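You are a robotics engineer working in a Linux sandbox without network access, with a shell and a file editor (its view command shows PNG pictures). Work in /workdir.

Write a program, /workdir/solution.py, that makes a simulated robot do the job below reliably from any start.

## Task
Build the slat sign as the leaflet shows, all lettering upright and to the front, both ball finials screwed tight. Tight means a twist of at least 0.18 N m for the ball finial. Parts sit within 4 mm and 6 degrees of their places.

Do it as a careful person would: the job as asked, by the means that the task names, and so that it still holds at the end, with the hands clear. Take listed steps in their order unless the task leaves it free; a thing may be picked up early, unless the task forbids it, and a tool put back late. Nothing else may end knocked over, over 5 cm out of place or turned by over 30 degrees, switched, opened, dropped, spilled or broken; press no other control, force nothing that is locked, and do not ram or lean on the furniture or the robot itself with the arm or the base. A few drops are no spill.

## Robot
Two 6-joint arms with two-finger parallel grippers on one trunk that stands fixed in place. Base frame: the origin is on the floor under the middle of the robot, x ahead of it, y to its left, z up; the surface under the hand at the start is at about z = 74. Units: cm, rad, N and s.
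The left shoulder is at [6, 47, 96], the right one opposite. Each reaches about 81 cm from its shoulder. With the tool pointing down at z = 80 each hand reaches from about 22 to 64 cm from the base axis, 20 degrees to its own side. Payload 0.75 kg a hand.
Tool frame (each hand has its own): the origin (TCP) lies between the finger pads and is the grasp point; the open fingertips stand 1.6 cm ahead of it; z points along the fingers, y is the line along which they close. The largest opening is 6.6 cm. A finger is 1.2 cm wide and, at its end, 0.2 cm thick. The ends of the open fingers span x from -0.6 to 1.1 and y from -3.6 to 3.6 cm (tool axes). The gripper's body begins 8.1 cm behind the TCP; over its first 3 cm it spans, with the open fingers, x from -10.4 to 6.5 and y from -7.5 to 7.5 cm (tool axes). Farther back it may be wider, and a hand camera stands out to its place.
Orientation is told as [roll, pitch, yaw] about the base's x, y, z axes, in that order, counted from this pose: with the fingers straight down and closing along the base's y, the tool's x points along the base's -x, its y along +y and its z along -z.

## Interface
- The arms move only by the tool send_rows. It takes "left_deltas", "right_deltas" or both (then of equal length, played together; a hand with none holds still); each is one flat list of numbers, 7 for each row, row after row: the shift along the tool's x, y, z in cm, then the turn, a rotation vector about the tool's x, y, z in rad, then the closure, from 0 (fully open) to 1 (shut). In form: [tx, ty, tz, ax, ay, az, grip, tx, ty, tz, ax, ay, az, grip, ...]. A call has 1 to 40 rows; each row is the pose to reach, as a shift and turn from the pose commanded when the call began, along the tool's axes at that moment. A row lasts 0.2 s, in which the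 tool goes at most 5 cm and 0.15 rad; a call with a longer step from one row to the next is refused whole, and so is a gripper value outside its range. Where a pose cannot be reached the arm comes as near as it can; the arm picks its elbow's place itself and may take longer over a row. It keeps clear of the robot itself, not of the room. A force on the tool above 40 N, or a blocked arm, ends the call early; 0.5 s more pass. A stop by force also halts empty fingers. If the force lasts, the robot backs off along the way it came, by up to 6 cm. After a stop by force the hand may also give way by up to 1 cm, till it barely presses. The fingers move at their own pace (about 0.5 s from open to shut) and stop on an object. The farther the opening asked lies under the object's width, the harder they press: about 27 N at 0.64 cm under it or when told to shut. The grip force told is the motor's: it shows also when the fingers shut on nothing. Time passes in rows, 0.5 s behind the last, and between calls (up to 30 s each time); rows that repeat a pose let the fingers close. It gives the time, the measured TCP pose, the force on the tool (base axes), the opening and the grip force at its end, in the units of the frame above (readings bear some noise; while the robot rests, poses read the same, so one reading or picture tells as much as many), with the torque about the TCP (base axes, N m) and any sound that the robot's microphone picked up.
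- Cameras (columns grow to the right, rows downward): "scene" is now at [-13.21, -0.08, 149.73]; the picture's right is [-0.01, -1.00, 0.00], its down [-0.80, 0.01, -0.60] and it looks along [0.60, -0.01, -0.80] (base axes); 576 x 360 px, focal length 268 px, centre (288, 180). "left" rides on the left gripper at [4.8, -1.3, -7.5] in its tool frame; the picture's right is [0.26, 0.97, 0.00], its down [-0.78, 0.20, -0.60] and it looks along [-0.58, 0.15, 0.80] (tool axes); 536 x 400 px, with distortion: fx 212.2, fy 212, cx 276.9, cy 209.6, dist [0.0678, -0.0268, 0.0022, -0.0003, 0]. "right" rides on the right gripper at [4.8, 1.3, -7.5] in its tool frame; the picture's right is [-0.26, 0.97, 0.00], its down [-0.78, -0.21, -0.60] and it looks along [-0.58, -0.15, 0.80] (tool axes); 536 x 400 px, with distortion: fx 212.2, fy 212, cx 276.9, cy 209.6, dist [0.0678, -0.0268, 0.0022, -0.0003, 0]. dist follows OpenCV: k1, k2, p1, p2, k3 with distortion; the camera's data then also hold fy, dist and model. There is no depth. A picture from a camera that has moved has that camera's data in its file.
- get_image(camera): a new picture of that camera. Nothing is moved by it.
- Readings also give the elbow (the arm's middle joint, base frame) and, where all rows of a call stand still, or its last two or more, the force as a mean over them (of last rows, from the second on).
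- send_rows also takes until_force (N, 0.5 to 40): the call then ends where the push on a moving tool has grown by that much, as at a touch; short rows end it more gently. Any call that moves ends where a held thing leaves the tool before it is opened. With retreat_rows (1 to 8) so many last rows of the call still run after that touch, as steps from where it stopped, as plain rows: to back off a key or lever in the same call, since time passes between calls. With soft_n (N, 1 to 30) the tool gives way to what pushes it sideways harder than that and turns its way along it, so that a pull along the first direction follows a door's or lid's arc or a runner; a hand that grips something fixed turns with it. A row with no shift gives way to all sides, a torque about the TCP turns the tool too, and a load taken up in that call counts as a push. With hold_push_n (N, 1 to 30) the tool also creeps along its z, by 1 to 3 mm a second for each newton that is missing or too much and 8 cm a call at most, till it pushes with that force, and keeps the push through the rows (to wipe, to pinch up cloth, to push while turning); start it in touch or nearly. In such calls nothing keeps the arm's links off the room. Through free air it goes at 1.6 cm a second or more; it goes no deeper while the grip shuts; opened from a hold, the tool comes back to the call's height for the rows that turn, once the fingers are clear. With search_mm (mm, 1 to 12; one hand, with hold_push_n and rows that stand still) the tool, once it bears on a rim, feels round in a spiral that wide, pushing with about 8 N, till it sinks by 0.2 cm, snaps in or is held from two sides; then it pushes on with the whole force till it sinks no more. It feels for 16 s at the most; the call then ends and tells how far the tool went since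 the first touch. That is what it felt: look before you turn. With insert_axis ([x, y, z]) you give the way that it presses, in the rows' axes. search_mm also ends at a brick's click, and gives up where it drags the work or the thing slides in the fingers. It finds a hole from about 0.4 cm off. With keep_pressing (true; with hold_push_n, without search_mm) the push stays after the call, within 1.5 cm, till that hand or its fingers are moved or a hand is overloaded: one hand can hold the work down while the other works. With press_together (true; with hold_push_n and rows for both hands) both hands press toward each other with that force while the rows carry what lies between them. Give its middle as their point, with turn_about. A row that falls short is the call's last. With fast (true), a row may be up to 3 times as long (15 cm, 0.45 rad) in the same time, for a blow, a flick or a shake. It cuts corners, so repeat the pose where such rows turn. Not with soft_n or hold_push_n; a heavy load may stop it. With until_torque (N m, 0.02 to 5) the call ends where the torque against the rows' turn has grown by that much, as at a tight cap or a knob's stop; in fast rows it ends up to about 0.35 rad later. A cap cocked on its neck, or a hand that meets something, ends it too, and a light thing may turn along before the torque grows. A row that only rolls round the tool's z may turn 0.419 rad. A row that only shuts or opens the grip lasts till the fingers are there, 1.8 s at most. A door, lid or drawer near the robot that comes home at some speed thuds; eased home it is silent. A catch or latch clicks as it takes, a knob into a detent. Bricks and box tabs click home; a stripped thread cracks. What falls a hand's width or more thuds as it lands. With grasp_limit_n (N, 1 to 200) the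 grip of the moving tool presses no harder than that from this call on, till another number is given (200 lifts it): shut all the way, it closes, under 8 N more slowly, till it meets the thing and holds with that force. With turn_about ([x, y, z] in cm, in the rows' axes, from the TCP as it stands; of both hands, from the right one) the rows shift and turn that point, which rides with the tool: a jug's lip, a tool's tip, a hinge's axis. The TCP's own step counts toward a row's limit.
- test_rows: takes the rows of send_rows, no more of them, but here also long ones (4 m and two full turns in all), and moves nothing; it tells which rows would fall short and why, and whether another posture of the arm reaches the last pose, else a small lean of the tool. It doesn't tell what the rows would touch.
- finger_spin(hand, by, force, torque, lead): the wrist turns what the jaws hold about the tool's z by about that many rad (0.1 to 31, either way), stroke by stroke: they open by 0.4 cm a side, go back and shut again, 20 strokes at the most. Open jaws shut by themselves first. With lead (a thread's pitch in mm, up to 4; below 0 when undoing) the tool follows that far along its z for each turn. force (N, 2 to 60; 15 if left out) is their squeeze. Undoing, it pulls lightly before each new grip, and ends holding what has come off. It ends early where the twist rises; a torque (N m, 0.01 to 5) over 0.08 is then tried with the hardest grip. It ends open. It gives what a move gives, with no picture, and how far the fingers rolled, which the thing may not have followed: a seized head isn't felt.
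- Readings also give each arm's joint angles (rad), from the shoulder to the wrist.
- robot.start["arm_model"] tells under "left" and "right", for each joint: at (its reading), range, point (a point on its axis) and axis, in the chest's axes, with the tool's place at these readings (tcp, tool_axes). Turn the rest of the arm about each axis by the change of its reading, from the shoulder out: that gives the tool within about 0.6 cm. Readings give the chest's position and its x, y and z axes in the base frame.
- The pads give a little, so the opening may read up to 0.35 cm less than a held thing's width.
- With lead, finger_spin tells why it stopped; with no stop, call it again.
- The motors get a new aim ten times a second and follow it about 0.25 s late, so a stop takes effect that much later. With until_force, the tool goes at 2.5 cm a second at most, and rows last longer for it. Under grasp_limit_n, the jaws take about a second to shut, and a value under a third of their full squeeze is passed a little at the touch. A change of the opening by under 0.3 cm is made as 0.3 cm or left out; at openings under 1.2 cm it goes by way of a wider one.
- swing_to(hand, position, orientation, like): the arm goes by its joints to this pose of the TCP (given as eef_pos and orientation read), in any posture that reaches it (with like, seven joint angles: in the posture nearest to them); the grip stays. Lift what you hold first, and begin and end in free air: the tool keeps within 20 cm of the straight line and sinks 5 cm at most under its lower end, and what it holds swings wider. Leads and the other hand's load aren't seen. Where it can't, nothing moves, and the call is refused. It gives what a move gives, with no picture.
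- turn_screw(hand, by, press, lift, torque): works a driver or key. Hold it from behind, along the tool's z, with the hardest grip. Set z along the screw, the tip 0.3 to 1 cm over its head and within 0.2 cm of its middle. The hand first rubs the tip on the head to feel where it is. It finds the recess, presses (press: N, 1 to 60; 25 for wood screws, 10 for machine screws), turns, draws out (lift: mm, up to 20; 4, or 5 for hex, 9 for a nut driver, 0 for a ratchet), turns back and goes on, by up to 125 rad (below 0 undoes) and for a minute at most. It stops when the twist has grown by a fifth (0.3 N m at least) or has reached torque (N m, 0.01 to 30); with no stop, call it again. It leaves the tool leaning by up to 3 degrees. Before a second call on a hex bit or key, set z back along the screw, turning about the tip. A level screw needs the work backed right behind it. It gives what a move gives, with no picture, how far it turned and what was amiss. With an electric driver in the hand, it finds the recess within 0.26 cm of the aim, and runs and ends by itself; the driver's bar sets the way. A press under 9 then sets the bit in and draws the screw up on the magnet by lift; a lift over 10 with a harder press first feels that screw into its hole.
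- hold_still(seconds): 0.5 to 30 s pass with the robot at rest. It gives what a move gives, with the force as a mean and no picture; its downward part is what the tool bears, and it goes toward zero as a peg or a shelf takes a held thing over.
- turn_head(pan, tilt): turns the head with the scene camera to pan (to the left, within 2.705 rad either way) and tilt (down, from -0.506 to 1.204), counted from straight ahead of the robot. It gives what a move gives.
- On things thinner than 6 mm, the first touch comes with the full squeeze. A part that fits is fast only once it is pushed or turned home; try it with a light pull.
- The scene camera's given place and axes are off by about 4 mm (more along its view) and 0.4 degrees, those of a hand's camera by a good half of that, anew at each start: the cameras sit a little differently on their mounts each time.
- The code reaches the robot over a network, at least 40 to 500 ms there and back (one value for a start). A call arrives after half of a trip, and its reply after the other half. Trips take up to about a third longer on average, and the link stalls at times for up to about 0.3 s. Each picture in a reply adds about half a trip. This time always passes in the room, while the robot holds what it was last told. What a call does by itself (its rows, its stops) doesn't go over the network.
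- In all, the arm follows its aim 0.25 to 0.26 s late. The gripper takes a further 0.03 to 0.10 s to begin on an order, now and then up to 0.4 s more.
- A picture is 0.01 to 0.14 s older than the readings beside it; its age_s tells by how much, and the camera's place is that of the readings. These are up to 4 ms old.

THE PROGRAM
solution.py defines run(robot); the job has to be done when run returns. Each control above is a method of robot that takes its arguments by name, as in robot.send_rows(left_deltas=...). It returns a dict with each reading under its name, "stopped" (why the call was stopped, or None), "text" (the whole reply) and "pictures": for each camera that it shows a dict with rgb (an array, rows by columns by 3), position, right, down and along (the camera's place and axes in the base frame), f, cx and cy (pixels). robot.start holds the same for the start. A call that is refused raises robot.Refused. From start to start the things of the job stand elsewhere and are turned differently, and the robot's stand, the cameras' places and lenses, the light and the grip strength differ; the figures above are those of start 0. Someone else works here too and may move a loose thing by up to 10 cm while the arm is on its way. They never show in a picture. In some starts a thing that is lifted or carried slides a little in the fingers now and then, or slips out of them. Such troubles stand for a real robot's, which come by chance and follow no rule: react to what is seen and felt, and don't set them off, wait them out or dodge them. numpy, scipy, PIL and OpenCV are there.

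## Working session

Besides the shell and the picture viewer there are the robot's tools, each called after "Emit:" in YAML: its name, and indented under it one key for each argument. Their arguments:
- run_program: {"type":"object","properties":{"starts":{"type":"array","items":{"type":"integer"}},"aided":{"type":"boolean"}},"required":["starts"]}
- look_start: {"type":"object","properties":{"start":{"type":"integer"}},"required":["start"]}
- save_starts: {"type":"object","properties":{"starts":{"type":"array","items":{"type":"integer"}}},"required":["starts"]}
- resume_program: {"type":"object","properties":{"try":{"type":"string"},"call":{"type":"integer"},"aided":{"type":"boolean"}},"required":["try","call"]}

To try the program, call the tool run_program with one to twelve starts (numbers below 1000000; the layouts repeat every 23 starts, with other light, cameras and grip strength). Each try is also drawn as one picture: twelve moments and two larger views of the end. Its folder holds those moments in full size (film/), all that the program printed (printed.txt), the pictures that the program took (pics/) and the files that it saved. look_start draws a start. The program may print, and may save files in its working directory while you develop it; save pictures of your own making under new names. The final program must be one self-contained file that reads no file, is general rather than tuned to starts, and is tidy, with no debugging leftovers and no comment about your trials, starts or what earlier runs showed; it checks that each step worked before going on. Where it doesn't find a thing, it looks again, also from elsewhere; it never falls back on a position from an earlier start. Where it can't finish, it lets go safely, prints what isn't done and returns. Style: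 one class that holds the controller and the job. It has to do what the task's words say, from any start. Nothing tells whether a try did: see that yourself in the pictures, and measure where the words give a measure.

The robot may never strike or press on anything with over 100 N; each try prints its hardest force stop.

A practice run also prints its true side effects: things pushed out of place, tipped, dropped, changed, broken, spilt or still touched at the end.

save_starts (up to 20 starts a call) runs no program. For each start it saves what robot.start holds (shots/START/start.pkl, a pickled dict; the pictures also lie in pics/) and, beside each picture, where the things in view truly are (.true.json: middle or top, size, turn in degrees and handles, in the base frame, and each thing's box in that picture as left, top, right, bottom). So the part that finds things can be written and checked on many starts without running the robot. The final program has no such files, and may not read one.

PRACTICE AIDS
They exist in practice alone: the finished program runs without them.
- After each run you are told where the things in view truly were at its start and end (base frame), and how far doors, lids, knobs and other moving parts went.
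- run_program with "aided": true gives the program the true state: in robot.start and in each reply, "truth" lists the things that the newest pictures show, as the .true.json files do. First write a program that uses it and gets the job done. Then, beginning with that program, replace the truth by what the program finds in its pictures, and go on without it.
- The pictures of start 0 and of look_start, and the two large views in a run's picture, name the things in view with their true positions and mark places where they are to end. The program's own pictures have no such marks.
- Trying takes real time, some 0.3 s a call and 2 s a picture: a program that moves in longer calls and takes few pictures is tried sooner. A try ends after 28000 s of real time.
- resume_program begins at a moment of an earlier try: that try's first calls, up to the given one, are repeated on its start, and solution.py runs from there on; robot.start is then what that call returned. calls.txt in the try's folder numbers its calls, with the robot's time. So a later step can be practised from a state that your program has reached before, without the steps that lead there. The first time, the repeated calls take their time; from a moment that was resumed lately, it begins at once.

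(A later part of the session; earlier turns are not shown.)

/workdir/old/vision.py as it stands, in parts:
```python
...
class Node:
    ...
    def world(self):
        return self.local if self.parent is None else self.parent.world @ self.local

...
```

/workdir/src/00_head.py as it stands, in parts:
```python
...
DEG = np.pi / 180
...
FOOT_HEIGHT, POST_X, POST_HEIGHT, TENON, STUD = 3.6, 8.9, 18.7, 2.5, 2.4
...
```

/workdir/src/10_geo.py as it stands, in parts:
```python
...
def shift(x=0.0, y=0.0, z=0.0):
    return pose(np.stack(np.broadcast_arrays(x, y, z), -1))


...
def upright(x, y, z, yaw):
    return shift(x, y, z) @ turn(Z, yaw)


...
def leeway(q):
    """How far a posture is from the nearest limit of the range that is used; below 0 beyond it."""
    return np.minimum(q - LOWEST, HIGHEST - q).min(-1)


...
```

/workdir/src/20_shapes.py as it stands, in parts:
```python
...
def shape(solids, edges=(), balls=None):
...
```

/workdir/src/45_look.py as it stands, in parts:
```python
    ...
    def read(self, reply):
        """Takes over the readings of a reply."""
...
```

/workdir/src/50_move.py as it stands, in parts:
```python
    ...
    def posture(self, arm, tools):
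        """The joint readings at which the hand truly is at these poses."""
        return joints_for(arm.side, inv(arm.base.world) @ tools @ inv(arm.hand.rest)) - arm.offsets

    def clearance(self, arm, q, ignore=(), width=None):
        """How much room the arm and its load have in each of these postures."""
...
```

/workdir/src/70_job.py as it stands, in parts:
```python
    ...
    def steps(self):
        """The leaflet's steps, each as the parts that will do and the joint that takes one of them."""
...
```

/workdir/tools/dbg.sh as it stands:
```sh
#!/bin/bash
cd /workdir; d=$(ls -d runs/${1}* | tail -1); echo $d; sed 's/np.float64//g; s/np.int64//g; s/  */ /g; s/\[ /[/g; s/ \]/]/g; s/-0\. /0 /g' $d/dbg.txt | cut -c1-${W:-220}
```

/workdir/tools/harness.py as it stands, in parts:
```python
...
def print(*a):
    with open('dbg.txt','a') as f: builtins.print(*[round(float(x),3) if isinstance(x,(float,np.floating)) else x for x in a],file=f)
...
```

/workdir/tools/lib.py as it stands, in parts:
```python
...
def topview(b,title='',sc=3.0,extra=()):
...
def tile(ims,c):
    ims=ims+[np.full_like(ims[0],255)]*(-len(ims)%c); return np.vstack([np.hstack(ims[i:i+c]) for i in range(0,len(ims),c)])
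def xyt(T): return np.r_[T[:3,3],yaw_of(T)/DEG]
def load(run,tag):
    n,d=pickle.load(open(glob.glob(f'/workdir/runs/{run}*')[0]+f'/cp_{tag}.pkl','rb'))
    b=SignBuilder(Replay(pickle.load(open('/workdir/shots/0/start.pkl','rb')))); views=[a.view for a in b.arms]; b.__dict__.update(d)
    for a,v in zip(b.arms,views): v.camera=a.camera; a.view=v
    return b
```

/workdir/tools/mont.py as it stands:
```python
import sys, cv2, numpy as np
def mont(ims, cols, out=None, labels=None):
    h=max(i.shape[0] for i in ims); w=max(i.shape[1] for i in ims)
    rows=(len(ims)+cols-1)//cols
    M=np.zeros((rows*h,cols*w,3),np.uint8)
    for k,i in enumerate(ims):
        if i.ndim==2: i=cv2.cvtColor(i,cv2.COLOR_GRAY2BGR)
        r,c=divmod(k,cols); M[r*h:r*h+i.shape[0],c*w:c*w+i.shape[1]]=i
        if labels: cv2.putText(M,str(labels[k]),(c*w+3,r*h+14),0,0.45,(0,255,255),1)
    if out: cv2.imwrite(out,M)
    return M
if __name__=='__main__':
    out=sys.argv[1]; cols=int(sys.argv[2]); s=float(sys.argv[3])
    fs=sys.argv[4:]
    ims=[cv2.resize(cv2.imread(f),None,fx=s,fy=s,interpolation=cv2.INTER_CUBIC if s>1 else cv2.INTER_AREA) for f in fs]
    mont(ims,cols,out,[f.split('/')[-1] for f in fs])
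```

Emit:
run_program:
  starts: [1,2,3,4]

```text
start 1: the program ran to its end; ended at 377 s after 151 calls; force stops 0; side effects: none; picture: runs/038_start1/film.png
truly, at the start (base frame, cm): sign foot middle [61.6, -6.3, 75.8], turned 67.0 degrees; grooved post middle [65.9, 20.2, 86.5], turned -71.0 degrees; grooved post middle [68.4, 12.6, 86.5], turned 109.0 degrees; spacer strip middle [43.0, -34.2, 75.6], turned -104.0 degrees; green slat middle [47.8, 17.4, 75.9], turned -80.0 degrees; spacer strip middle [46.8, -35.1, 75.6], turned -104.0 degrees; blue slat middle [36.0, 15.4, 75.9], turned -80.0 degrees; spacer strip middle [50.6, -36.1, 75.6], turned -104.0 degrees; white slat middle [51.8, 18.1, 75.9], turned -80.0 degrees; spacer strip middle [54.4, -37.0, 75.6], turned -104.0 degrees; yellow slat middle [39.9, 16.1, 75.9], turned -80.0 degrees; spacer strip middle [58.2, -38.0, 75.6], turned -104.0 degrees; red slat middle [43.9, 16.7, 75.9], turned -80.0 degrees; cross rail middle [24.6, -18.7, 74.7], turned 102.0 degrees; red star middle [65.3, -31.0, 77.3], turned -90.0 degrees; white star middle [65.4, -38.0, 77.3], turned -90.0 degrees
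truly, at the end (base frame, cm): sign foot middle [28.0, -1.9, 75.8], turned -88.0 degrees; grooved post middle [65.9, 20.2, 86.5], turned -71.0 degrees; grooved post middle [68.4, 12.6, 86.5], turned 109.0 degrees; spacer strip middle [43.0, -34.2, 75.6], turned -104.0 degrees; green slat middle [47.8, 17.4, 75.9], turned -80.0 degrees; spacer strip middle [46.8, -35.1, 75.6], turned -104.0 degrees; blue slat middle [36.0, 15.4, 75.9], turned -80.0 degrees; spacer strip middle [50.6, -36.1, 75.6], turned -104.0 degrees; white slat middle [51.8, 18.1, 75.9], turned -80.0 degrees; spacer strip middle [54.4, -37.0, 75.6], turned -104.0 degrees; yellow slat middle [39.9, 16.1, 75.9], turned -80.0 degrees; spacer strip middle [58.2, -38.0, 75.6], turned -104.0 degrees; red slat middle [43.9, 16.7, 75.9], turned -80.0 degrees; cross rail middle [30.1, -34.1, 74.7], turned -60.0 degrees; red star middle [65.3, -31.0, 77.3], turned -90.0 degrees; white star middle [65.4, -38.0, 77.3], turned -90.0 degrees
  ~~~~~~~^^^^^^^^^^^^^^^^^^^^^^^^^^^^^^^^^^^^^^^^^^^^^^^^^^^^^^^^^^^^^^^
  File "solution.py", line 68, in require
    raise RuntimeError(trouble)
RuntimeError: no hand can take the post to its place

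start 2: the program ran to its end; ended at 346 s after 138 calls; force stops 0; side effects: none; picture: runs/038_start2/film.png
truly, at the start (base frame, cm): sign foot middle [58.1, -3.7, 75.8], turned -160.0 degrees; grooved post middle [65.8, 17.5, 86.5], turned -70.0 degrees; grooved post middle [68.5, 10.0, 86.5], turned 110.0 degrees; spacer strip middle [35.4, -27.2, 75.6], turned -86.0 degrees; green slat middle [52.4, 16.7, 75.9], turned -99.0 degrees; spacer strip middle [39.3, -27.0, 75.6], turned -86.0 degrees; blue slat middle [40.5, 18.6, 75.9], turned -99.0 degrees; spacer strip middle [43.2, -26.7, 75.6], turned -86.0 degrees; white slat middle [56.3, 16.1, 75.9], turned -99.0 degrees; spacer strip middle [47.1, -26.5, 75.6], turned -86.0 degrees; yellow slat middle [44.5, 18.0, 75.9], turned -99.0 degrees; spacer strip middle [51.0, -26.2, 75.6], turned -86.0 degrees; red slat middle [48.4, 17.4, 75.9], turned -99.0 degrees; cross rail middle [29.0, -7.5, 74.7], turned -96.0 degrees; red star middle [65.1, -30.0, 77.3], turned -105.0 degrees; white star middle [63.2, -36.7, 77.3], turned -105.0 degrees
truly, at the end (base frame, cm): sign foot middle [30.9, 0.2, 75.8], turned -96.0 degrees; grooved post middle [65.8, 17.5, 86.5], turned -70.0 degrees; grooved post middle [68.5, 10.0, 86.5], turned 110.0 degrees; spacer strip middle [35.4, -27.2, 75.6], turned -86.0 degrees; green slat middle [52.4, 16.7, 75.9], turned -99.0 degrees; spacer strip middle [39.3, -27.0, 75.6], turned -86.0 degrees; blue slat middle [40.5, 18.6, 75.9], turned -99.0 degrees; white slat middle [56.3, 16.1, 75.9], turned -99.0 degrees; yellow slat middle [44.5, 18.0, 75.9], turned -99.0 degrees; spacer strip middle [51.0, -26.2, 75.6], turned -86.0 degrees;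 red slat middle [48.4, 17.4, 75.9], turned -99.0 degrees; cross rail middle [28.7, -34.8, 74.7], turned -90.0 degrees; red star middle [65.1, -30.0, 77.3], turned -105.0 degrees; white star middle [63.2, -36.7, 77.3], turned -105.0 degrees; blue star middle [66.9, -23.2, 77.3], turned -105.0 degrees; ball finial middle [29.8, 37.8, 75.6], turned -93.0 degrees
  ~~~~~~~^^^^^^^^^^^^^^^^^^^^^^^^^^^^^^^^^^^^^^^^^^^^^^^^^^^^^^^^^^^^^^^
  File "solution.py", line 68, in require
    raise RuntimeError(trouble)
RuntimeError: no hand can take the post to its place

start 3: the program ran to its end; ended at 2492 s after 1194 calls; force stops 0; side effects: none; picture: runs/038_start3/film.png
truly, at the start (base frame, cm): sign foot middle [53.4, 5.0, 75.8], turned -93.0 degrees; grooved post middle [67.9, 31.2, 86.5], turned -111.0 degrees; grooved post middle [65.0, 23.7, 86.5], turned 69.0 degrees; spacer strip middle [29.9, -21.5, 75.6], turned -79.0 degrees; green slat middle [45.8, 28.7, 75.9], turned -86.0 degrees; spacer strip middle [33.7, -20.7, 75.6], turned -79.0 degrees; blue slat middle [33.8, 27.9, 75.9], turned -86.0 degrees; spacer strip middle [37.6, -20.0, 75.6], turned -79.0 degrees; white slat middle [49.7, 29.0, 75.9], turned -86.0 degrees; spacer strip middle [41.4, -19.2, 75.6], turned -79.0 degrees; yellow slat middle [37.8, 28.2, 75.9], turned -86.0 degrees; spacer strip middle [45.2, -18.5, 75.6], turned -79.0 degrees; red slat middle [41.8, 28.5, 75.9], turned -86.0 degrees; cross rail middle [31.9, 5.4, 74.7], turned -90.0 degrees; red star middle [56.0, -26.7, 77.3], turned -56.0 degrees; white star middle [59.8, -32.5, 77.3], turned -56.0 degrees
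truly, at the end (base frame, cm): sign foot middle [32.5, 1.7, 75.8], turned -91.0 degrees; grooved post middle [32.7, 10.6, 86.9], turned -92.0 degrees; grooved post middle [32.3, -7.1, 86.9], turned 88.0 degrees; spacer strip middle [32.5, 1.8, 92.7], turned -91.0 degrees; green slat middle [32.5, 1.8, 79.8], turned -91.0 degrees; spacer strip middle [32.5, 1.7, 89.0], turned -91.0 degrees; blue slat middle [32.5, 1.7, 83.5], turned -91.0 degrees; spacer strip middle [32.5, 1.8, 85.4], turned -91.0 degrees; white slat middle [32.5, 1.8, 87.2], turned -91.0 degrees; spacer strip middle [32.5, 1.7, 81.7], turned -91.0 degrees; yellow slat middle [32.5, 1.8, 90.9], turned -91.0 degrees; spacer strip middle [32.5, 1.7, 78.0], turned 89.0 degrees; red slat middle [32.5, 1.8, 94.6], turned -91.0 degrees; cross rail middle [32.5, 1.7, 97.1], turned -91.0 degrees; red star middle [32.6, 6.4, 99.2], turned -91.0 degrees; white star middle [32.5, 1.7, 99.2], turned -91.0 degrees
ALL DONE

start 4: the program ran to its end; ended at 2801 s after 1453 calls; force stops 0; side effects: none; picture: runs/038_start4/film.png
truly, at the start (base frame, cm): sign foot middle [57.6, -9.2, 75.8], turned 1.0 degrees; grooved post middle [65.1, 12.8, 86.5], turned -90.0 degrees; grooved post middle [65.1, 4.8, 86.5], turned 90.0 degrees; spacer strip middle [34.7, -23.5, 75.6], turned -106.0 degrees; green slat middle [52.6, 12.9, 75.9], turned -97.0 degrees; spacer strip middle [38.4, -24.6, 75.6], turned -106.0 degrees; blue slat middle [40.7, 14.3, 75.9], turned -97.0 degrees; spacer strip middle [42.1, -25.7, 75.6], turned -106.0 degrees; white slat middle [56.6, 12.4, 75.9], turned -97.0 degrees; spacer strip middle [45.9, -26.8, 75.6], turned -106.0 degrees; yellow slat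 middle [44.7, 13.8, 75.9], turned -97.0 degrees; spacer strip middle [49.6, -27.9, 75.6], turned -106.0 degrees; red slat middle [48.6, 13.4, 75.9], turned -97.0 degrees; cross rail middle [32.0, 18.5, 74.7], turned -77.0 degrees; red star middle [58.3, -25.4, 77.3], turned -106.0 degrees; white star middle [56.4, -32.1, 77.3], turned -106.0 degrees
truly, at the end (base frame, cm): sign foot middle [29.0, -0.8, 75.8], turned -87.0 degrees; grooved post middle [28.5, 8.1, 86.9], turned -88.0 degrees; grooved post middle [29.6, -9.6, 86.9], turned 93.0 degrees; spacer strip middle [29.0, -0.7, 92.7], turned 94.0 degrees; green slat middle [29.1, -0.8, 79.8], turned -86.0 degrees; spacer strip middle [29.0, -0.8, 89.0], turned -86.0 degrees; blue slat middle [29.0, -0.8, 83.5], turned -86.0 degrees; spacer strip middle [29.0, -0.8, 85.4], turned -86.0 degrees; white slat middle [29.0, -0.7, 87.2], turned -86.0 degrees; spacer strip middle [29.1, -0.8, 81.7], turned 94.0 degrees; yellow slat middle [29.0, -0.7, 90.9], turned -86.0 degrees; spacer strip middle [29.1, -0.8, 78.0], turned -86.0 degrees; red slat middle [29.0, -0.8, 94.6], turned -86.0 degrees; cross rail middle [29.0, -0.8, 97.1], turned -86.0 degrees; red star middle [28.6, 3.9, 99.2], turned -85.0 degrees; white star middle [29.0, -0.8, 99.2], turned -86.0 degrees
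ALL DONE
```

```bash
cd /workdir; for d in $(ls -d runs/* | tail -4); do echo "== $d"; grep -E "checkpoint|STOPPED|NOT SEEN|sought|Error|REFUSED" $d/dbg.txt | tail -8 | cut -c1-200; done
```

```text
== runs/038_start1
== checkpoint survey call 18 cpu 8
== checkpoint clear call 80 cpu 14
== checkpoint haul call 148 cpu 29
== checkpoint fail call 148 cpu 29
    raise RuntimeError(trouble)
RuntimeError: no hand can take the post to its place
== runs/038_start2
== checkpoint survey call 18 cpu 9
== checkpoint clear call 80 cpu 14
== checkpoint haul call 135 cpu 26
== checkpoint fail call 135 cpu 26
    raise RuntimeError(trouble)
RuntimeError: no hand can take the post to its place
== runs/038_start3
== checkpoint 13 call 602 cpu 74
== checkpoint on13 call 634 cpu 77
== checkpoint 14 call 812 cpu 80
== checkpoint on14 call 869 cpu 86
== checkpoint 15 call 1067 cpu 89
== checkpoint 16 call 1110 cpu 91
== checkpoint 17 call 1154 cpu 94
== checkpoint 18 call 1191 cpu 96
== runs/038_start4
== checkpoint 13 call 710 cpu 81
== checkpoint on13 call 744 cpu 84
== checkpoint 14 call 924 cpu 87
== checkpoint on14 call 983 cpu 93
== checkpoint 15 call 1182 cpu 96
== checkpoint 16 call 1334 cpu 103
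== checkpoint 17 call 1387 cpu 106
== checkpoint 18 call 1450 cpu 109
```

View /workdir/runs/038_start3/film.png

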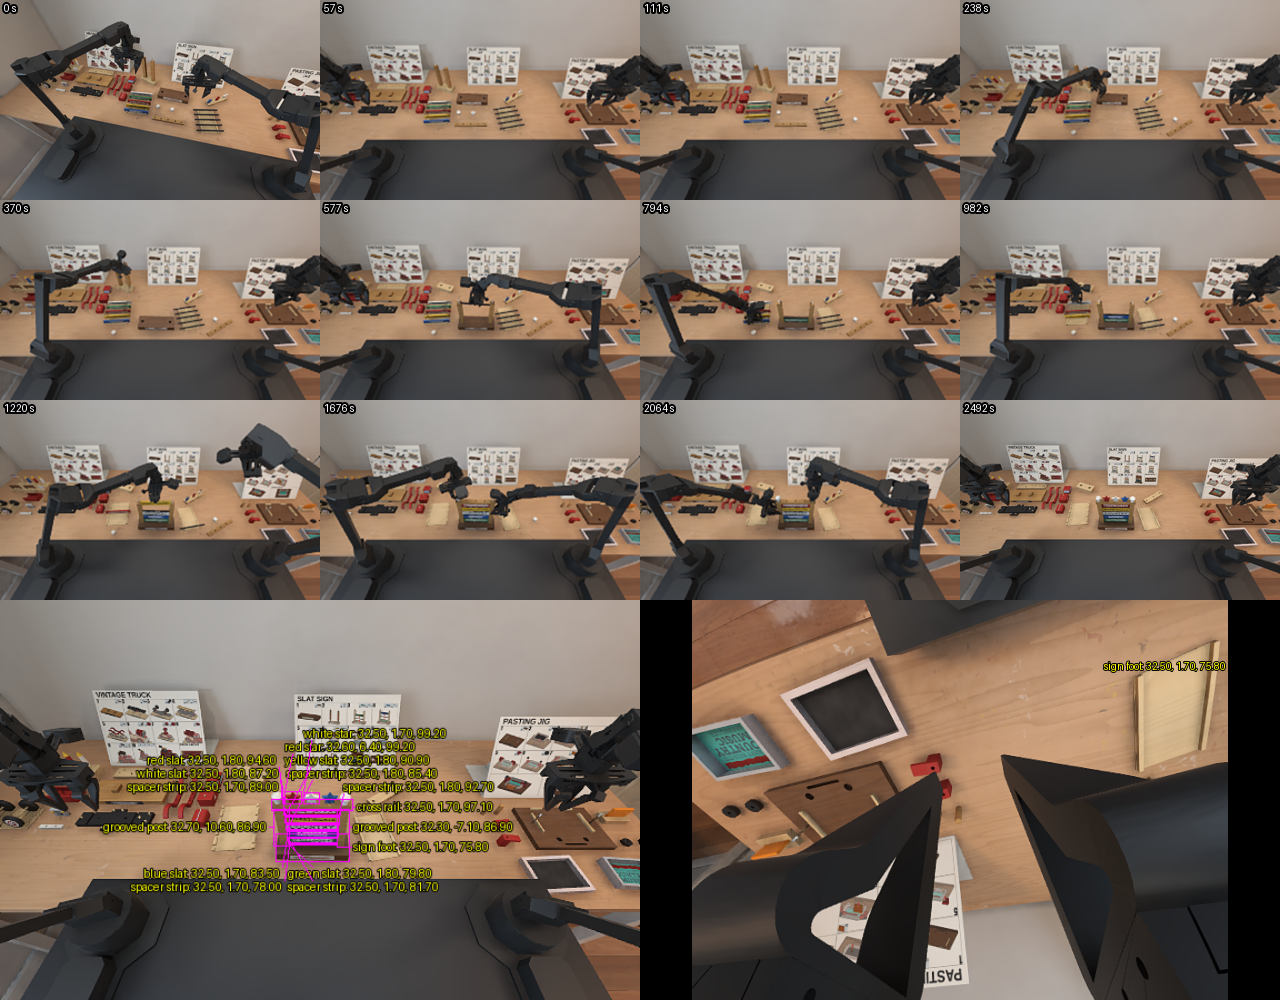

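```bash
cd /workdir; for k in 3 4; do echo "=== $k"; grep -E "^in |^after|^take|stroke|NOT SEEN|sought|STOPPED|^plan|^foot|send_rows" runs/038_start$k/dbg.txt | sed 's/np.float64//g; s/array//g; s/  */ /g; s/\[ /[/g; s/ \]/]/g' | cut -c1-170; done
```

```text
=== 3
take finial right short [-0.06 -0.08 -0.] width 2.5 28.9
take finial left short [-0.07 0.08 -0.03] width 2.61 28.9
take cross rail right short [-0. 0.01 -0.07] width 2.34 29.5
foot [32.55 1.74 74. -90.8]
plan post left 88 [-0. -0.7 10. 1.82 1.82 -0.66] 0.0 2.793
take post left short [0.1 0.11 0.06] width 2.3 28.4
in 0 [1.15]
after [0. -0. -0. 0.09 0.22 0.16]
plan post left 72 [0. 0.7 10. -1.82 1.82 0.66] 0.0 2.793
take post left short [-0.08 -0.21 -0.04] width 2.3 28.8
in 0 [0.87]
after [0.01 0.01 0.02 -0.29 0.11 -1.37]
plan spacer right 193 [3.8 0. 0.15 0. 2.67 0.] 6.5 30.623
take spacer right short [0.07 0.09 0.04] width 0.7 29.2
in 0 [2.23 0.82]
after [0.01 0.04 0.03 -0.02 -0.02 0.25]
plan green slat left 166 [3. 0. 1.7 0. 2.79 0.] 5.8 22.57
take green slat left short [-0.02 0.1 0.01] width 0.7 29.1
in 0 [1.93 0.93]
after [0. -0. 0.01 -0.18 -0.01 -0.01]
plan spacer right 206 [-3.8 0. 0.15 -3.05 0. 0.73] 3.0 16.854
take spacer right short [-0.05 -0.04 -0.05] width 0.7 28.7
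in 0 [0.95 2.51]
after [0.01 -0.02 -0. -0.04 -0.04 -0.03]
plan blue slat left 193 [3.8 0. 1.7 0. 2.67 0.] 0.9 9.697
take blue slat left short [0.05 -0.02 -0.02] width 0.7 29.0
in 0 [2.1 0.93]
after [-0.02 -0.06 0.02 0.06 0.01 -0.06]
plan spacer right 179 [-3. 0. 0.15 -3.09 0. 0.55] 0.9 5.929
take spacer right short [0.01 0.04 -0.09] width 0.7 29.0
in 0 [0.73 2.26]
after [0.01 0.01 -0. 0. -0. 0.04]
plan white slat left 138 [1.5 0. 1.7 0. 2.97 0.] 0.2 2.285
take white slat left short [-0.04 0.01 -0.] width 0.7 29.3
in 0 [2.06 0.88]
after [-0.01 -0.05 -0.03 0.29 0.02 -0.02]
plan spacer right 151 [-1.5 0. 0.15 -3.13 0. 0.27] 0.2 2.06
take spacer right short [-0.08 -0.09 0.] width 0.7 29.0
in 0 [0.61 1.87]
after [0.02 -0.02 -0.08 -0. 0.08 0.04]
plan yellow slat left 110 [0. 0. 1.7 0. 3.14 0.] 0.2 0.6
take yellow slat left short [-0.02 0.04 -0.] width 0.7 28.7
in 0 [2.18 1.27]
after [-0.01 0. -0. 0. 0. -0.12]
plan spacer right 109 [0. 0. 0.15 -0. -3.05 -0.] 0.2 0.952
take spacer right short [-0.05 -0.01 0.01] width 0.7 29.0
in 0 [0.9 2.11]
after [0.02 0.06 -0.02 -0.24 0.13 0.01]
plan red slat left 110 [0. 0. 1.7 0. 3.14 0.] 0.2 0.6
take red slat left short [0.03 -0.01 0.] width 0.7 28.9
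in 0 [1.97 0.72]
after [-0.03 -0.05 -0.11 0.16 0.19 0.22]
plan cross rail right 172 [0. 0. 0.45 -0. -3.05 -0.] 0.0 0.533
take cross rail right short [-0.01 -0.01 -0.02] width 2.34 28.3
in 0 [1.26 0.98]
after [0.03 -0.12 0. 0.16 0.13 0.11]
plan finial left 18 [-0.1 -0.23 0.8 1.75 -2.61 -0.] 0.0 0.125
take finial left short [0.06 -0.04 -0.01] width 2.61 29.3
in 0 [0.27]
after [-0.03 -0.01 0.02 0.12 -0.04 0.]
take post right short [0.02 0.01 0.03] width 2.34 29.4
 stroke 0.038 0.081 -2.659 [0.02 -0. -0.]
 stroke 0.024 0.076 -2.895 [0.01 -0.02 -0.]
 stroke 0.028 0.08 -2.888 [-0. -0.03 -0.02]
 stroke 0.026 0.081 -2.886 [-0.03 -0.01 0.02]
 stroke 0.025 0.081 -2.893 [-0.01 0. 0.]
 stroke 0.02 0.08 -2.886 [0.07 -0.04 0.01]
 stroke 0.284 0.081 -1.362 [-0.02 0.02 0.03 0. -0.01 -0.03 0. -0.02 -0.01 0. 0. 0. 0.13 0.2 0.21 0.26 0.31] [0.17 0.07 -0.02]
plan finial right 0 [-0.25 0. 0.8 0. 3.14 0.] 0.0 0.125
take finial right short [-0.05 -0.04 -0.01] width 2.61 28.7
in 0 [-0.04]
in 1 [-0.05]
in 2 [0.01]
in 3 [0.3]
after [-0.02 0.02 -0.07 0.08 -0.03 -0.]
take post left short [-0. 0.04 -0.02] width 2.34 28.8
 stroke 0.008 0.097 2.874 [0.01 0.05 -0.]
 stroke 0.018 0.099 2.892 [-0. 0.01 -0.]
 stroke 0.025 0.096 2.896 [0.02 0.05 -0.]
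 stroke 0.018 0.095 2.891 [0.01 0.04 -0.]
 stroke 0.021 0.095 2.896 [0.02 0.03 -0.]
 stroke 0.03 0.096 2.889 [0.03 0.01 -0.01]
 stroke 0.118 0.099 0.595 [-0.02 0.03 -0.01 0.01 -0. 0.03 0.03 0.04 0.07 0.06 0.07 0.08 0.12 0.12 0.06 0.1 0.1 0.1 0.12] [-0.17 0.19 0.08]
 stroke 0.273 0.099 -2.228 [0.17 0.17 0.19 0.24 0.3] [-0. 0.04 0.01]
plan red star right 27 [0. 0. 1.3 -0. -2.79 -0.] 0.0 1.44
take red star right short [-0.16 -0.06 -0.24] width 0.7 28.8
in 0 [0.84]
after [0. 0. -0.1 0.17 0.17 -0.85]
plan white star right 49 [0. 0. 1.3 -0. -2.97 -0.] 0.0 0.698
take white star right short [-0.11 -0.05 -0.14] width 0.7 29.2
in 0 [0.85]
after [-0. 0.01 -0.09 -0.75 0.01 -0.22]
plan blue star right 71 [0. 0. 1.3 0. 3.14 0.] 0.0 0.0
take blue star right short [0.01 0.01 -0.07] width 0.7 29.2
in 0 [0.89]
after [0.01 -0.01 -0.09 0.03 -0.12 0.18]
=== 4
take finial right short [-0. -0.03 0.03] width 2.53 32.6
take finial left short [0.11 0.01 -0.07] width 2.62 32.9
take cross rail left short [-0.02 -0.1 -0.04] width 2.3 32.5
foot [29.22 -0.93 74. -86.96]
plan post left 93 [-0. -0.7 10. 1.52 1.52 -0.97] 0.0 19.285
take post left short [-0.05 0.08 -0.22] width 2.3 32.6
in 0 [0.87]
after [-0.01 0. -0. 0.24 -0.06 -0.05]
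plan post left 72 [0. 0.7 10. -1.82 1.82 0.66] 0.0 2.793
take post left short [0.02 -0.02 -0.08] width 2.3 33.7
in 0 [1.1]
after [-0.01 0. 0. -0.22 -0.19 -0.02]
plan spacer right 206 [-3.8 0. 0.15 -3.05 0. 0.73] 7.2 28.545
take spacer right short [0.09 0.03 -0.02] width 0.68 33.2
in 0 [0.93 2.47]
after [-0. 0.06 0.04 -0.31 -0.09 0.08]
plan green slat left 193 [3.8 0. 1.7 0. 2.67 0.] 4.4 20.354
take green slat left short [-0.15 -0.1 -0.14] width 0.68 33.0
in 0 [2.33 0.9]
after [-0.01 -0.02 0.01 -0.13 0.05 -0.13]
plan spacer right 193 [3.8 0. 0.15 0. 2.67 0.] 3.0 16.889
take spacer right short [0.07 0.02 -0.] width 0.68 32.8
in 0 [1.93 0.78]
after [-0.01 -0.03 0.01 0.14 0.23 0.04]
plan blue slat left 220 [4.5 0. 1.7 0. 2.62 0.] 1.6 10.013
take blue slat left short [-0.02 -0.03 -0.02] width 0.68 33.1
in 0 [2.49 1.26]
after [-0.01 -0.01 -0.02 -0.04 0.05 0.2]
plan spacer right 179 [-3. 0. 0.15 -3.09 0. 0.55] 0.9 5.596
take spacer right short [-0.02 0.1 -0.06] width 0.68 33.1
in 0 [0.84 2.18]
after [0.03 -0.02 -0.08 -0.04 0.02 0.01]
plan white slat left 146 [-1.5 0. 1.7 3.11 -0. 0.41] 3.0 15.845
take white slat left short [-0.03 0. -0.01] width 0.68 32.7
in 0 [2.21 0.75]
after [-0.01 0.02 -0.04 -0.3 -0.1 0.01]
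plan spacer right 110 [0. 0. 0.15 0. 3.14 0.] 0.2 0.6
take spacer right short [-0.08 -0.06 -0.04] width 0.68 32.6
in 0 [0.87 1.92]
after [0.01 -0.02 -0.01 0.06 -0. -0.1]
plan yellow slat left 122 [0. 0. 1.7 3.14 -0. 0.14] 0.2 0.949
take yellow slat left short [0.03 0.01 0.02] width 0.68 33.3
in 0 [1.95 0.86]
after [-0.01 -0.06 -0.04 0.08 0.02 -0.03]
plan spacer right 123 [0. 0. 0.15 3.14 -0. 0.] 0.2 0.6
take spacer right short [-0.1 0.01 0.01] width 0.68 33.1
in 0 [2.23 0.94]
in 1 [1.96 1.09]
in 2 [1.91 0.81]
after [0. -0.06 -0.09 0.15 0. -0.03]
plan red slat left 111 [0. 0. 1.7 0. 3.05 0.] 0.2 0.949
take red slat left short [0.06 -0.03 -0.03] width 0.68 32.8
in 0 [1.7 0.84]
after [-0.02 -0.03 -0.05 0.19 -0.11 0.07]
plan cross rail left 214 [0. 0. 0.45 3.14 -0. 0.] 0.0 0.0
take cross rail left short [-0.13 0.15 -0.01] width 2.35 33.0
in 0 [0.87 1.14]
after [-0.05 -0.06 0.03 0.27 -0.14 -0.09]
plan finial left 0 [-0.25 0. 0.8 0. 3.14 0.] 0.0 0.125
take finial left short [0.17 -0.06 0.06] width 2.62 32.3
in 0 [0.33]
after [-0.02 -0.02 0.04 0.06 0.07 0.]
take post right short [-0.06 0.05 0.1] width 2.33 32.7
 stroke 0.043 0.08 -2.889 [-0.01 0.01 -0.]
 stroke 0.033 0.081 -2.887 [-0.03 0.02 -0.]
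 stroke 0.022 0.081 -2.894 [-0.02 0.03 -0.01]
 stroke 0.024 0.083 -2.9 [-0.03 0.01 -0.]
 stroke 0.022 0.082 -2.887 [0.02 0.01 0.]
 stroke 0.042 0.084 -2.9 [-0.01 -0.01 -0.02]
 stroke 0.298 0.086 -1.128 [0.01 -0. 0.06 0.01 -0.01 -0.01 0.04 0.02 -0. 0.02 -0.01 0.04 0.11 0.16 0.21 0.28 0.32] [0.1 -0. 0.02]
plan finial right 0 [-0.25 0. 0.8 0. 3.14 0.] 0.0 0.125
take finial right short [-0.06 0.04 -0.1] width 2.62 33.1
in 0 [-0.03]
in 1 [-0.03]
in 2 [0.35]
after [-0.02 0.02 -0.05 0.08 -0.05 0.]
take post left short [-0.06 0.05 -0.09] width 2.35 33.5
 stroke 0.012 0.091 2.889 [0.02 0.01 -0.01]
 stroke 0.025 0.091 2.897 [0.01 -0. -0.01]
 stroke 0.024 0.091 2.893 [-0. -0. -0.]
 stroke 0.035 0.091 2.886 [0.01 0.02 -0.01]
 stroke 0.03 0.091 2.669 [-0.02 0.05 -0.02]
 stroke 0.026 0.09 2.898 [0.04 0.03 -0.03]
 stroke 0.155 0.1 0.986 [0.01 0.02 0. 0.02 0.04 0.04 0.05 0.12 0.12 0.08 0.11 0.08 0.11 0.07 0.14 0.1 0.11 0.12 0.13 0.12 0.12 0.15 0.1 0.08 0.13 0.16 0.12 0.19] [-0.21 0
 stroke 0.321 0.1 -2.445 [0.33 0.31] [0.09 0.01 -0.]
plan red star right 247 [0. 0. 1.3 -3.11 0. 0.41] 0.0 1.047
take red star right short [-0.2 0.08 -0.29] width 0.68 33.3
in 0 [-0.07]
in 1 [-0.03]
in 2 [0.25]
in 3 [0.22]
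in 4 [0.17]
in 5 [0.51]
after [0.01 -0.01 -0.07 0.02 -0.03 1.01]
plan white star right 71 [0. 0. 1.3 0. 3.14 0.] 0.0 0.0
take white star right short [0.03 0.04 -0.02] width 0.68 33.3
in 0 [0.75]
after [-0. 0.01 -0.06 -0.8 0.11 0.54]
plan blue star right 27 [0. 0. 1.3 -0. -2.79 -0.] 0.0 1.399
take blue star right short [0.16 -0.05 -0.25] width 0.68 33.1
in 0 [0.19]
in 1 [0.93]
after [0.01 -0.02 -0.07 0.22 -0.02 -0.04]
```

```bash
cd /workdir && cat tools/lib.py; ls runs/038_start3/film runs/038_start4/film | head -30; python - <<'EOF'
import cv2,glob,numpy as np
ims=[]
for k in (3,4):
    f=sorted(glob.glob(f'/workdir/runs/038_start{k}/film/*'))[-1]
    im=cv2.imread(f); print(im.shape)
    h,w=im.shape[:2]
    ims.append(cv2.resize(im[int(h*.35):int(h*.75),int(w*.38):int(w*.66)],None,fx=4,fy=4,interpolation=cv2.INTER_CUBIC))
cv2.imwrite('/workdir/tmp/a.png',np.hstack(ims))
EOF
```

```text
import sys,pickle,json,glob,time,os; sys.path.insert(0,'/workdir/tools')
from mont import mont
exec(compile(''.join(open(f).read() for f in sorted(glob.glob('/workdir/src/*.py'))),'solution','exec'))
np.set_printoptions(precision=2,suppress=True,linewidth=200)
def survey(s):
    return pickle.load(open(glob.glob(f'/workdir/runs/00[89]_start{s}')[0]+'/log.pkl','rb'))
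def truthpose(t): return upright(t['centre'][0],t['centre'][1],t['foot_top_z'][0],t['yaw']*DEG)
class Replay:
    def __init__(s,start): s.start=start; s.pic=None
    def get_image(s,camera): return {'pictures':{camera:s.pic}}
def overlay(b,v,nodes,s=2,crop=None,flip=False,col=(255,255,0)):
    im=cv2.resize(v.rgb[:,:,::-1].astype(np.uint8),None,fx=s,fy=s,interpolation=cv2.INTER_CUBIC)
    nodes=[n for n in nodes if len(n.shape.edges) and all(l.known for l in lineage(n))]
    m=marks_of(v,nodes,b.blockers())
    if len(m.owner):
        for p in trace(v,m)[0]: cv2.circle(im,tuple((((p+.5)*s-.5)*16).astype(int)),6,col,-1,cv2.LINE_AA,4)
    if crop is not None:
        x0,y0,x1,y1=[int(c*s) for c in crop]; im=im[max(y0,0):y1,max(x0,0):x1]
    return im[::-1,::-1].copy() if flip else im
def wire(b,v,nodes,im,s=1,col=(0,255,0)):
    for n in nodes:
        P=n.shape.points
        for k in range(0,len(P)-7,8):
            B=apply(n.world,P[k:k+8])
            for i,j in [(0,1),(0,2),(0,4),(1,3),(1,5),(2,3),(2,6),(3,7),(4,5),(4,6),(5,7),(6,7)]:
                px,ok=project(v,np.linspace(B[i],B[j],30))
                for a,c,o in zip(px,px[1:],ok&np.roll(ok,-1)):
                    if o: cv2.line(im,tuple((((a+.5)*s-.5)*16).astype(int)),tuple((((c+.5)*s-.5)*16).astype(int)),col,1,cv2.LINE_AA,4)
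    return im
def from_survey(s):
    L=survey(s); st=dict(L[0]['last']); s0=pickle.load(open('/workdir/shots/0/start.pkl','rb'))
    R=Replay(s0); b=SignBuilder(R); b.read(L[0]['last']); R.pic=L[0]['pic']
    return b,b.picture(),L[0]['reply']['truth']

def topview(b,title='',sc=3.0,extra=()):
    im=np.full((int(72*sc),int(104*sc),3),255,np.uint8)
    P=lambda p:np.c_[(50-p[:,1])*sc,(84-p[:,0])*sc].astype(np.int32)
    for sd in(1,-1): cv2.circle(im,tuple(P(np.array([[6,47*sd]]))[0]),int(55*sc),(220,220,220))
    cv2.line(im,*map(tuple,P(np.array([[18.5,60],[18.5,-60]]))),(0,0,0))
    for n in b.things(but=[b.table,b.platform,b.surroundings,*b.left.body,*b.right.body]):
        col={'foot':(0,60,140),'cross rail':(0,160,220),'finial':(255,0,255)}.get(n.name,(120,120,120))
        cv2.polylines(im,[cv2.convexHull(P(apply(n.world,n.shape.points)))],True,col,1,cv2.LINE_AA)
    cv2.line(im,*map(tuple,P(apply(b.foot.world,[[-7,-4.3,0],[7,-4.3,0]]))),(0,0,255),2)
    for T in extra: cv2.polylines(im,[cv2.convexHull(P(apply(T,b.foot.shape.points)))],True,(0,180,0),1,cv2.LINE_AA); cv2.line(im,*map(tuple,P(apply(T,[[-7,-4.3,0],[7,-4.3,0]]))),(0,100,0),1)
    cv2.putText(im,str(title),(2,12),0,.45,(0,0,0)); return im
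def layout(k):
    K=pickle.load(open('/workdir/tmp/layouts.pkl','rb'))[k]
    b=SignBuilder(Replay(pickle.load(open('/workdir/shots/0/start.pkl','rb'))))
    for name,T in K.items():
        n=b.finials[int(name[1])] if name in('f0','f1') else getattr(b,name,None)
        if n is not None and T is not None and np.ndim(T)==2 and T[2,3]>1: b.lay(n,T,.5)
    for a in b.arms: a.q=b.posture(a,pose((24,52*a.side,107),DOWN))
    b.refresh(); return b,K['s']
def tile(ims,c):
    ims=ims+[np.full_like(ims[0],255)]*(-len(ims)%c); return np.vstack([np.hstack(ims[i:i+c]) for i in range(0,len(ims),c)])
def xyt(T): return np.r_[T[:3,3],yaw_of(T)/DEG]
def load(run,tag):
    n,d=pickle.load(open(glob.glob(f'/workdir/runs/{run}*')[0]+f'/cp_{tag}.pkl','rb'))
    b=SignBuilder(Replay(pickle.load(open('/workdir/shots/0/start.pkl','rb')))); views=[a.view for a in b.arms]; b.__dict__.update(d)
    for a,v in zip(b.arms,views): v.camera=a.camera; a.view=v
    return b
runs/038_start3/film:
00_0s.png
01_57s.png
02_111s.png
03_238s.png
04_370s.png
05_577s.png
06_794s.png
07_982s.png
08_1220s.png
09_1676s.png
10_2064s.png
11_2492s.png

runs/038_start4/film:
00_0s.png
01_56s.png
02_142s.png
03_246s.png
04_387s.png
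05_604s.png
06_927s.png
07_1151s.png
08_1425s.png
09_1762s.png
10_2406s.png
11_2801s.png
(400, 640, 3)
(400, 640, 3)
```

View /workdir/tmp/a.png

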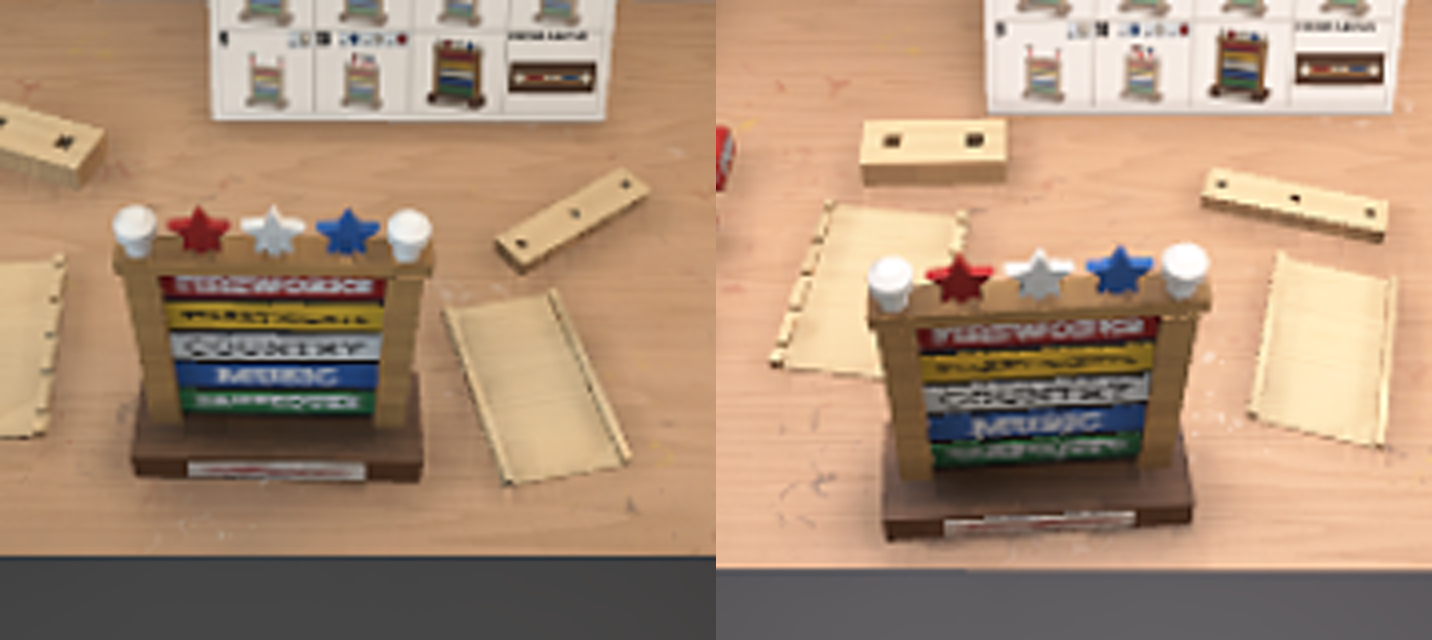

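```bash
cd /workdir && cat > tmp/p1.py <<'EOF'
exec(open('/workdir/tools/lib.py').read())
ims=[]
for run in ('038_start1','038_start2','038_start4'):
    b=load(run,'haul'); ims.append(topview(b,run,4))
    print(run,xyt(b.foot.world),[a.offsets/DEG for a in b.arms])
    parts,joint=next(b.steps()); seat=joint.seat()
    for x,yaw in ((POST_X,np.pi),(-POST_X,0)):
      seat=b.foot.world@upright(x,0,FOOT_HEIGHT,yaw)
      for arm in b.arms:
        for part in b.posts:
            holds=part.holds
            ways = part.world @ np.concatenate([holds.taken, shift(z=holds.lift) @ holds.taken[:, 2:]], 1)
            q=b.posture(arm,ways); lw=leeway(q).min(1)
            room={"width": holds.opening, "ignore": [b.surroundings, *arm.other.body]}
            cl=b.clearance(arm,q,**room).reshape(len(q),-1).min(1)
            ways=seat@holds.held; rises=shift(z=np.outer([4.9],[.15,.4,.7,1]))
            q2=b.posture(arm,np.concatenate([ways,rises@ways[:,2:]],1)); lw2=leeway(q2).min(1); cl2=b.clearance(arm,q2,**room).reshape(len(q),-1).min(1)
            print(' hole',x,arm.name,xyt(part.world),'take',((lw>0)&(cl>.1)).reshape(3,4,8).sum((0,2)),'place',((lw2>0)&(cl2>.1)).reshape(3,4,8).sum((0,2)),'both',((lw>0)&(cl>.1)&(lw2>0)&(cl2>.1)).sum())
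            if arm is b.left and x>0:
                print('    take lw',lw.reshape(3,4,8)[2].round(2).tolist()); print('    place lw',lw2.reshape(3,4,8)[2].round(2).tolist())
cv2.imwrite('tmp/a.png',tile(ims,3))
EOF
python tmp/p1.py
```

```text
038_start1 [ 27.98  -2.19  74.   -88.36] [array([ 0.76,  0.  , -0.8 , -0.53, -1.22, -0.69]), array([ 0.65,  0.72, -0.89, -2.91,  1.52, -1.46])]
 hole 8.9 left [ 66.12  19.79  77.21 -72.13] take [21 21  0  0] place [ 0  0 23 12] both 0
    take lw [[0.17, 0.21, 0.23, 0.24, 0.24, 0.23, 0.21, 0.19], [0.24, 0.28, 0.3, 0.3, 0.3, 0.29, 0.28, 0.25], [-0.15, -0.19, -0.23, -0.27, -0.3, -0.33, -0.36, -0.39], [-0.18, -0.23, -0.28, -0.32, -0.36, -0.39, -0.43, -0.46]]
    place lw [[-0.33, -0.39, -0.45, -0.51, -0.57, -0.62, -0.67, -0.72], [-0.12, -0.12, -0.12, -0.12, -0.14, -0.17, -0.19, -0.22], [0.38, 0.27, 0.2, 0.18, 0.21, 0.25, 0.18, 0.05], [-0.12, -0.02, 0.11, 0.1, 0.09, 0.06, 0.04, 0.0]]
 hole 8.9 left [ 68.61  12.17  77.21 107.91] take [0 0 0 0] place [ 0  0 23 12] both 0
    take lw [[-0.17, -0.21, -0.26, -0.3, -0.34, -0.37, -0.41, -0.44], [-0.14, -0.18, -0.22, -0.26, -0.3, -0.33, -0.36, -0.39], [-0.12, -0.12, -0.12, -0.12, -0.12, -0.02, -0.01, -0.01], [-0.12, -0.12, -0.12, -0.12, -0.14, -0.17, -0.15, -0.13]]
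    place lw [[-0.33, -0.39, -0.45, -0.51, -0.57, -0.62, -0.67, -0.72], [-0.12, -0.12, -0.12, -0.12, -0.14, -0.17, -0.19, -0.22], [0.38, 0.27, 0.2, 0.18, 0.21, 0.25, 0.18, 0.05], [-0.12, -0.02, 0.11, 0.1, 0.09, 0.06, 0.04, 0.0]]
 hole 8.9 right [ 66.12  19.79  77.21 -72.13] take [0 0 0 0] place [24 14  4 15] both 0
 hole 8.9 right [ 68.61  12.17  77.21 107.91] take [0 0 0 0] place [24 14  4 15] both 0
 hole -8.9 left [ 66.12  19.79  77.21 -72.13] take [21 21  0  0] place [24 15  0 11] both 33
 hole -8.9 left [ 68.61  12.17  77.21 107.91] take [0 0 0 0] place [24 15  0 11] both 0
 hole -8.9 right [ 66.12  19.79  77.21 -72.13] take [0 0 0 0] place [ 0 15 24  0] both 0
 hole -8.9 right [ 68.61  12.17  77.21 107.91] take [0 0 0 0] place [ 0 15 24  0] both 0
038_start2 [ 30.46  -0.08  74.   -96.24] [array([-0.67, -0.01, -1.07,  3.28,  1.04, -0.09]), array([ 1.32,  0.64, -0.21, -4.9 ,  0.41, -0.12])]
 hole 8.9 left [ 65.58  17.29  77.21 -70.22] take [21 21  0  0] place [ 0  0 24 15] both 0
    take lw [[0.19, 0.23, 0.26, 0.27, 0.27, 0.26, 0.24, 0.22], [0.13, 0.2, 0.23, 0.24, 0.24, 0.23, 0.22, 0.19], [-0.14, -0.18, -0.22, -0.27, -0.3, -0.34, -0.37, -0.4], [-0.12, -0.16, -0.2, -0.24, -0.28, -0.31, -0.34, -0.37]]
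    place lw [[-0.25, -0.31, -0.36, -0.41, -0.46, -0.51, -0.55, -0.58], [-0.12, -0.12, -0.12, -0.12, -0.14, -0.17, -0.19, -0.22], [0.44, 0.37, 0.33, 0.32, 0.35, 0.39, 0.45, 0.4], [0.33, 0.34, 0.33, 0.32, 0.31, 0.29, 0.26, 0.23]]
 hole 8.9 left [ 68.29   9.74  77.22 109.74] take [0 0 0 0] place [ 0  0 24 15] both 0
    take lw [[-0.15, -0.2, -0.25, -0.29, -0.33, -0.37, -0.41, -0.44], [-0.12, -0.12, -0.15, -0.19, -0.22, -0.25, -0.28, -0.3], [-0.12, -0.12, -0.12, -0.12, -0.12, -0.0, 0.01, 0.0], [-0.12, -0.12, -0.12, -0.12, -0.14, -0.17, -0.2, -0.23]]
    place lw [[-0.25, -0.31, -0.36, -0.41, -0.46, -0.51, -0.55, -0.58], [-0.12, -0.12, -0.12, -0.12, -0.14, -0.17, -0.19, -0.22], [0.44, 0.37, 0.33, 0.32, 0.35, 0.39, 0.45, 0.4], [0.33, 0.34, 0.33, 0.32, 0.31, 0.29, 0.26, 0.23]]
 hole 8.9 right [ 65.58  17.29  77.21 -70.22] take [0 0 0 0] place [23 15  0 15] both 0
 hole 8.9 right [ 68.29   9.74  77.22 109.74] take [0 0 0 0] place [23 15  0 15] both 0
 hole -8.9 left [ 65.58  17.29  77.21 -70.22] take [21 21  0  0] place [24 18  0  4] both 36
 hole -8.9 left [ 68.29   9.74  77.22 109.74] take [0 0 0 0] place [24 18  0  4] both 0
 hole -8.9 right [ 65.58  17.29  77.21 -70.22] take [0 0 0 0] place [ 0 18 19  0] both 0
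 hole -8.9 right [ 68.29   9.74  77.22 109.74] take [0 0 0 0] place [ 0 18 19  0] both 0
038_start4 [ 29.22  -0.93  74.   -86.96] [array([ 0.45,  0.01, -0.25, -0.73, -1.09,  5.19]), array([ 0.27,  0.34, -0.46, -1.21, -0.86, -2.79])]
 hole 8.9 left [ 65.42  12.7   77.23 -90.32] take [ 0 21  0  0] place [ 0  0 23 15] both 0
    take lw [[-0.13, -0.13, -0.13, -0.13, -0.15, -0.17, -0.2, -0.23], [0.21, 0.27, 0.3, 0.32, 0.32, 0.32, 0.31, 0.28], [-0.13, -0.13, -0.13, -0.13, -0.16, -0.18, -0.21, -0.23], [-0.25, -0.31, -0.37, -0.42, -0.47, -0.52, -0.56, -0.59]]
    place lw [[-0.33, -0.39, -0.45, -0.51, -0.57, -0.62, -0.67, -0.72], [-0.13, -0.13, -0.13, -0.13, -0.15, -0.17, -0.19, -0.22], [0.35, 0.26, 0.19, 0.18, 0.21, 0.25, 0.16, 0.04], [0.12, 0.17, 0.17, 0.15, 0.14, 0.11, 0.08, 0.05]]
 hole 8.9 left [65.39  4.68 77.22 89.68] take [0 0 0 8] place [ 0  0 23 15] both 4
    take lw [[-0.13, -0.13, -0.14, -0.18, -0.21, -0.24, -0.26, -0.29], [-0.21, -0.27, -0.32, -0.37, -0.41, -0.45, -0.49, -0.53], [-0.13, -0.13, -0.13, -0.13, -0.15, -0.17, -0.2, -0.23], [-0.13, -0.13, -0.13, -0.13, 0.05, 0.07, 0.07, 0.06]]
    place lw [[-0.33, -0.39, -0.45, -0.51, -0.57, -0.62, -0.67, -0.72], [-0.13, -0.13, -0.13, -0.13, -0.15, -0.17, -0.19, -0.22], [0.35, 0.26, 0.19, 0.18, 0.21, 0.25, 0.16, 0.04], [0.12, 0.17, 0.17, 0.15, 0.14, 0.11, 0.08, 0.05]]
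 hole 8.9 right [ 65.42  12.7   77.23 -90.32] take [0 0 0 0] place [24  8  1 15] both 0
 hole 8.9 right [65.39  4.68 77.22 89.68] take [0 0 0 0] place [24  8  1 15] both 0
 hole -8.9 left [ 65.42  12.7   77.23 -90.32] take [ 0 21  0  0] place [21 15  0 13] both 12
 hole -8.9 left [65.39  4.68 77.22 89.68] take [0 0 0 8] place [21 15  0 13] both 0
 hole -8.9 right [ 65.42  12.7   77.23 -90.32] take [0 0 0 0] place [ 0 15 24  0] both 0
 hole -8.9 right [65.39  4.68 77.22 89.68] take [0 0 0 0] place [ 0 15 24  0] both 0
```

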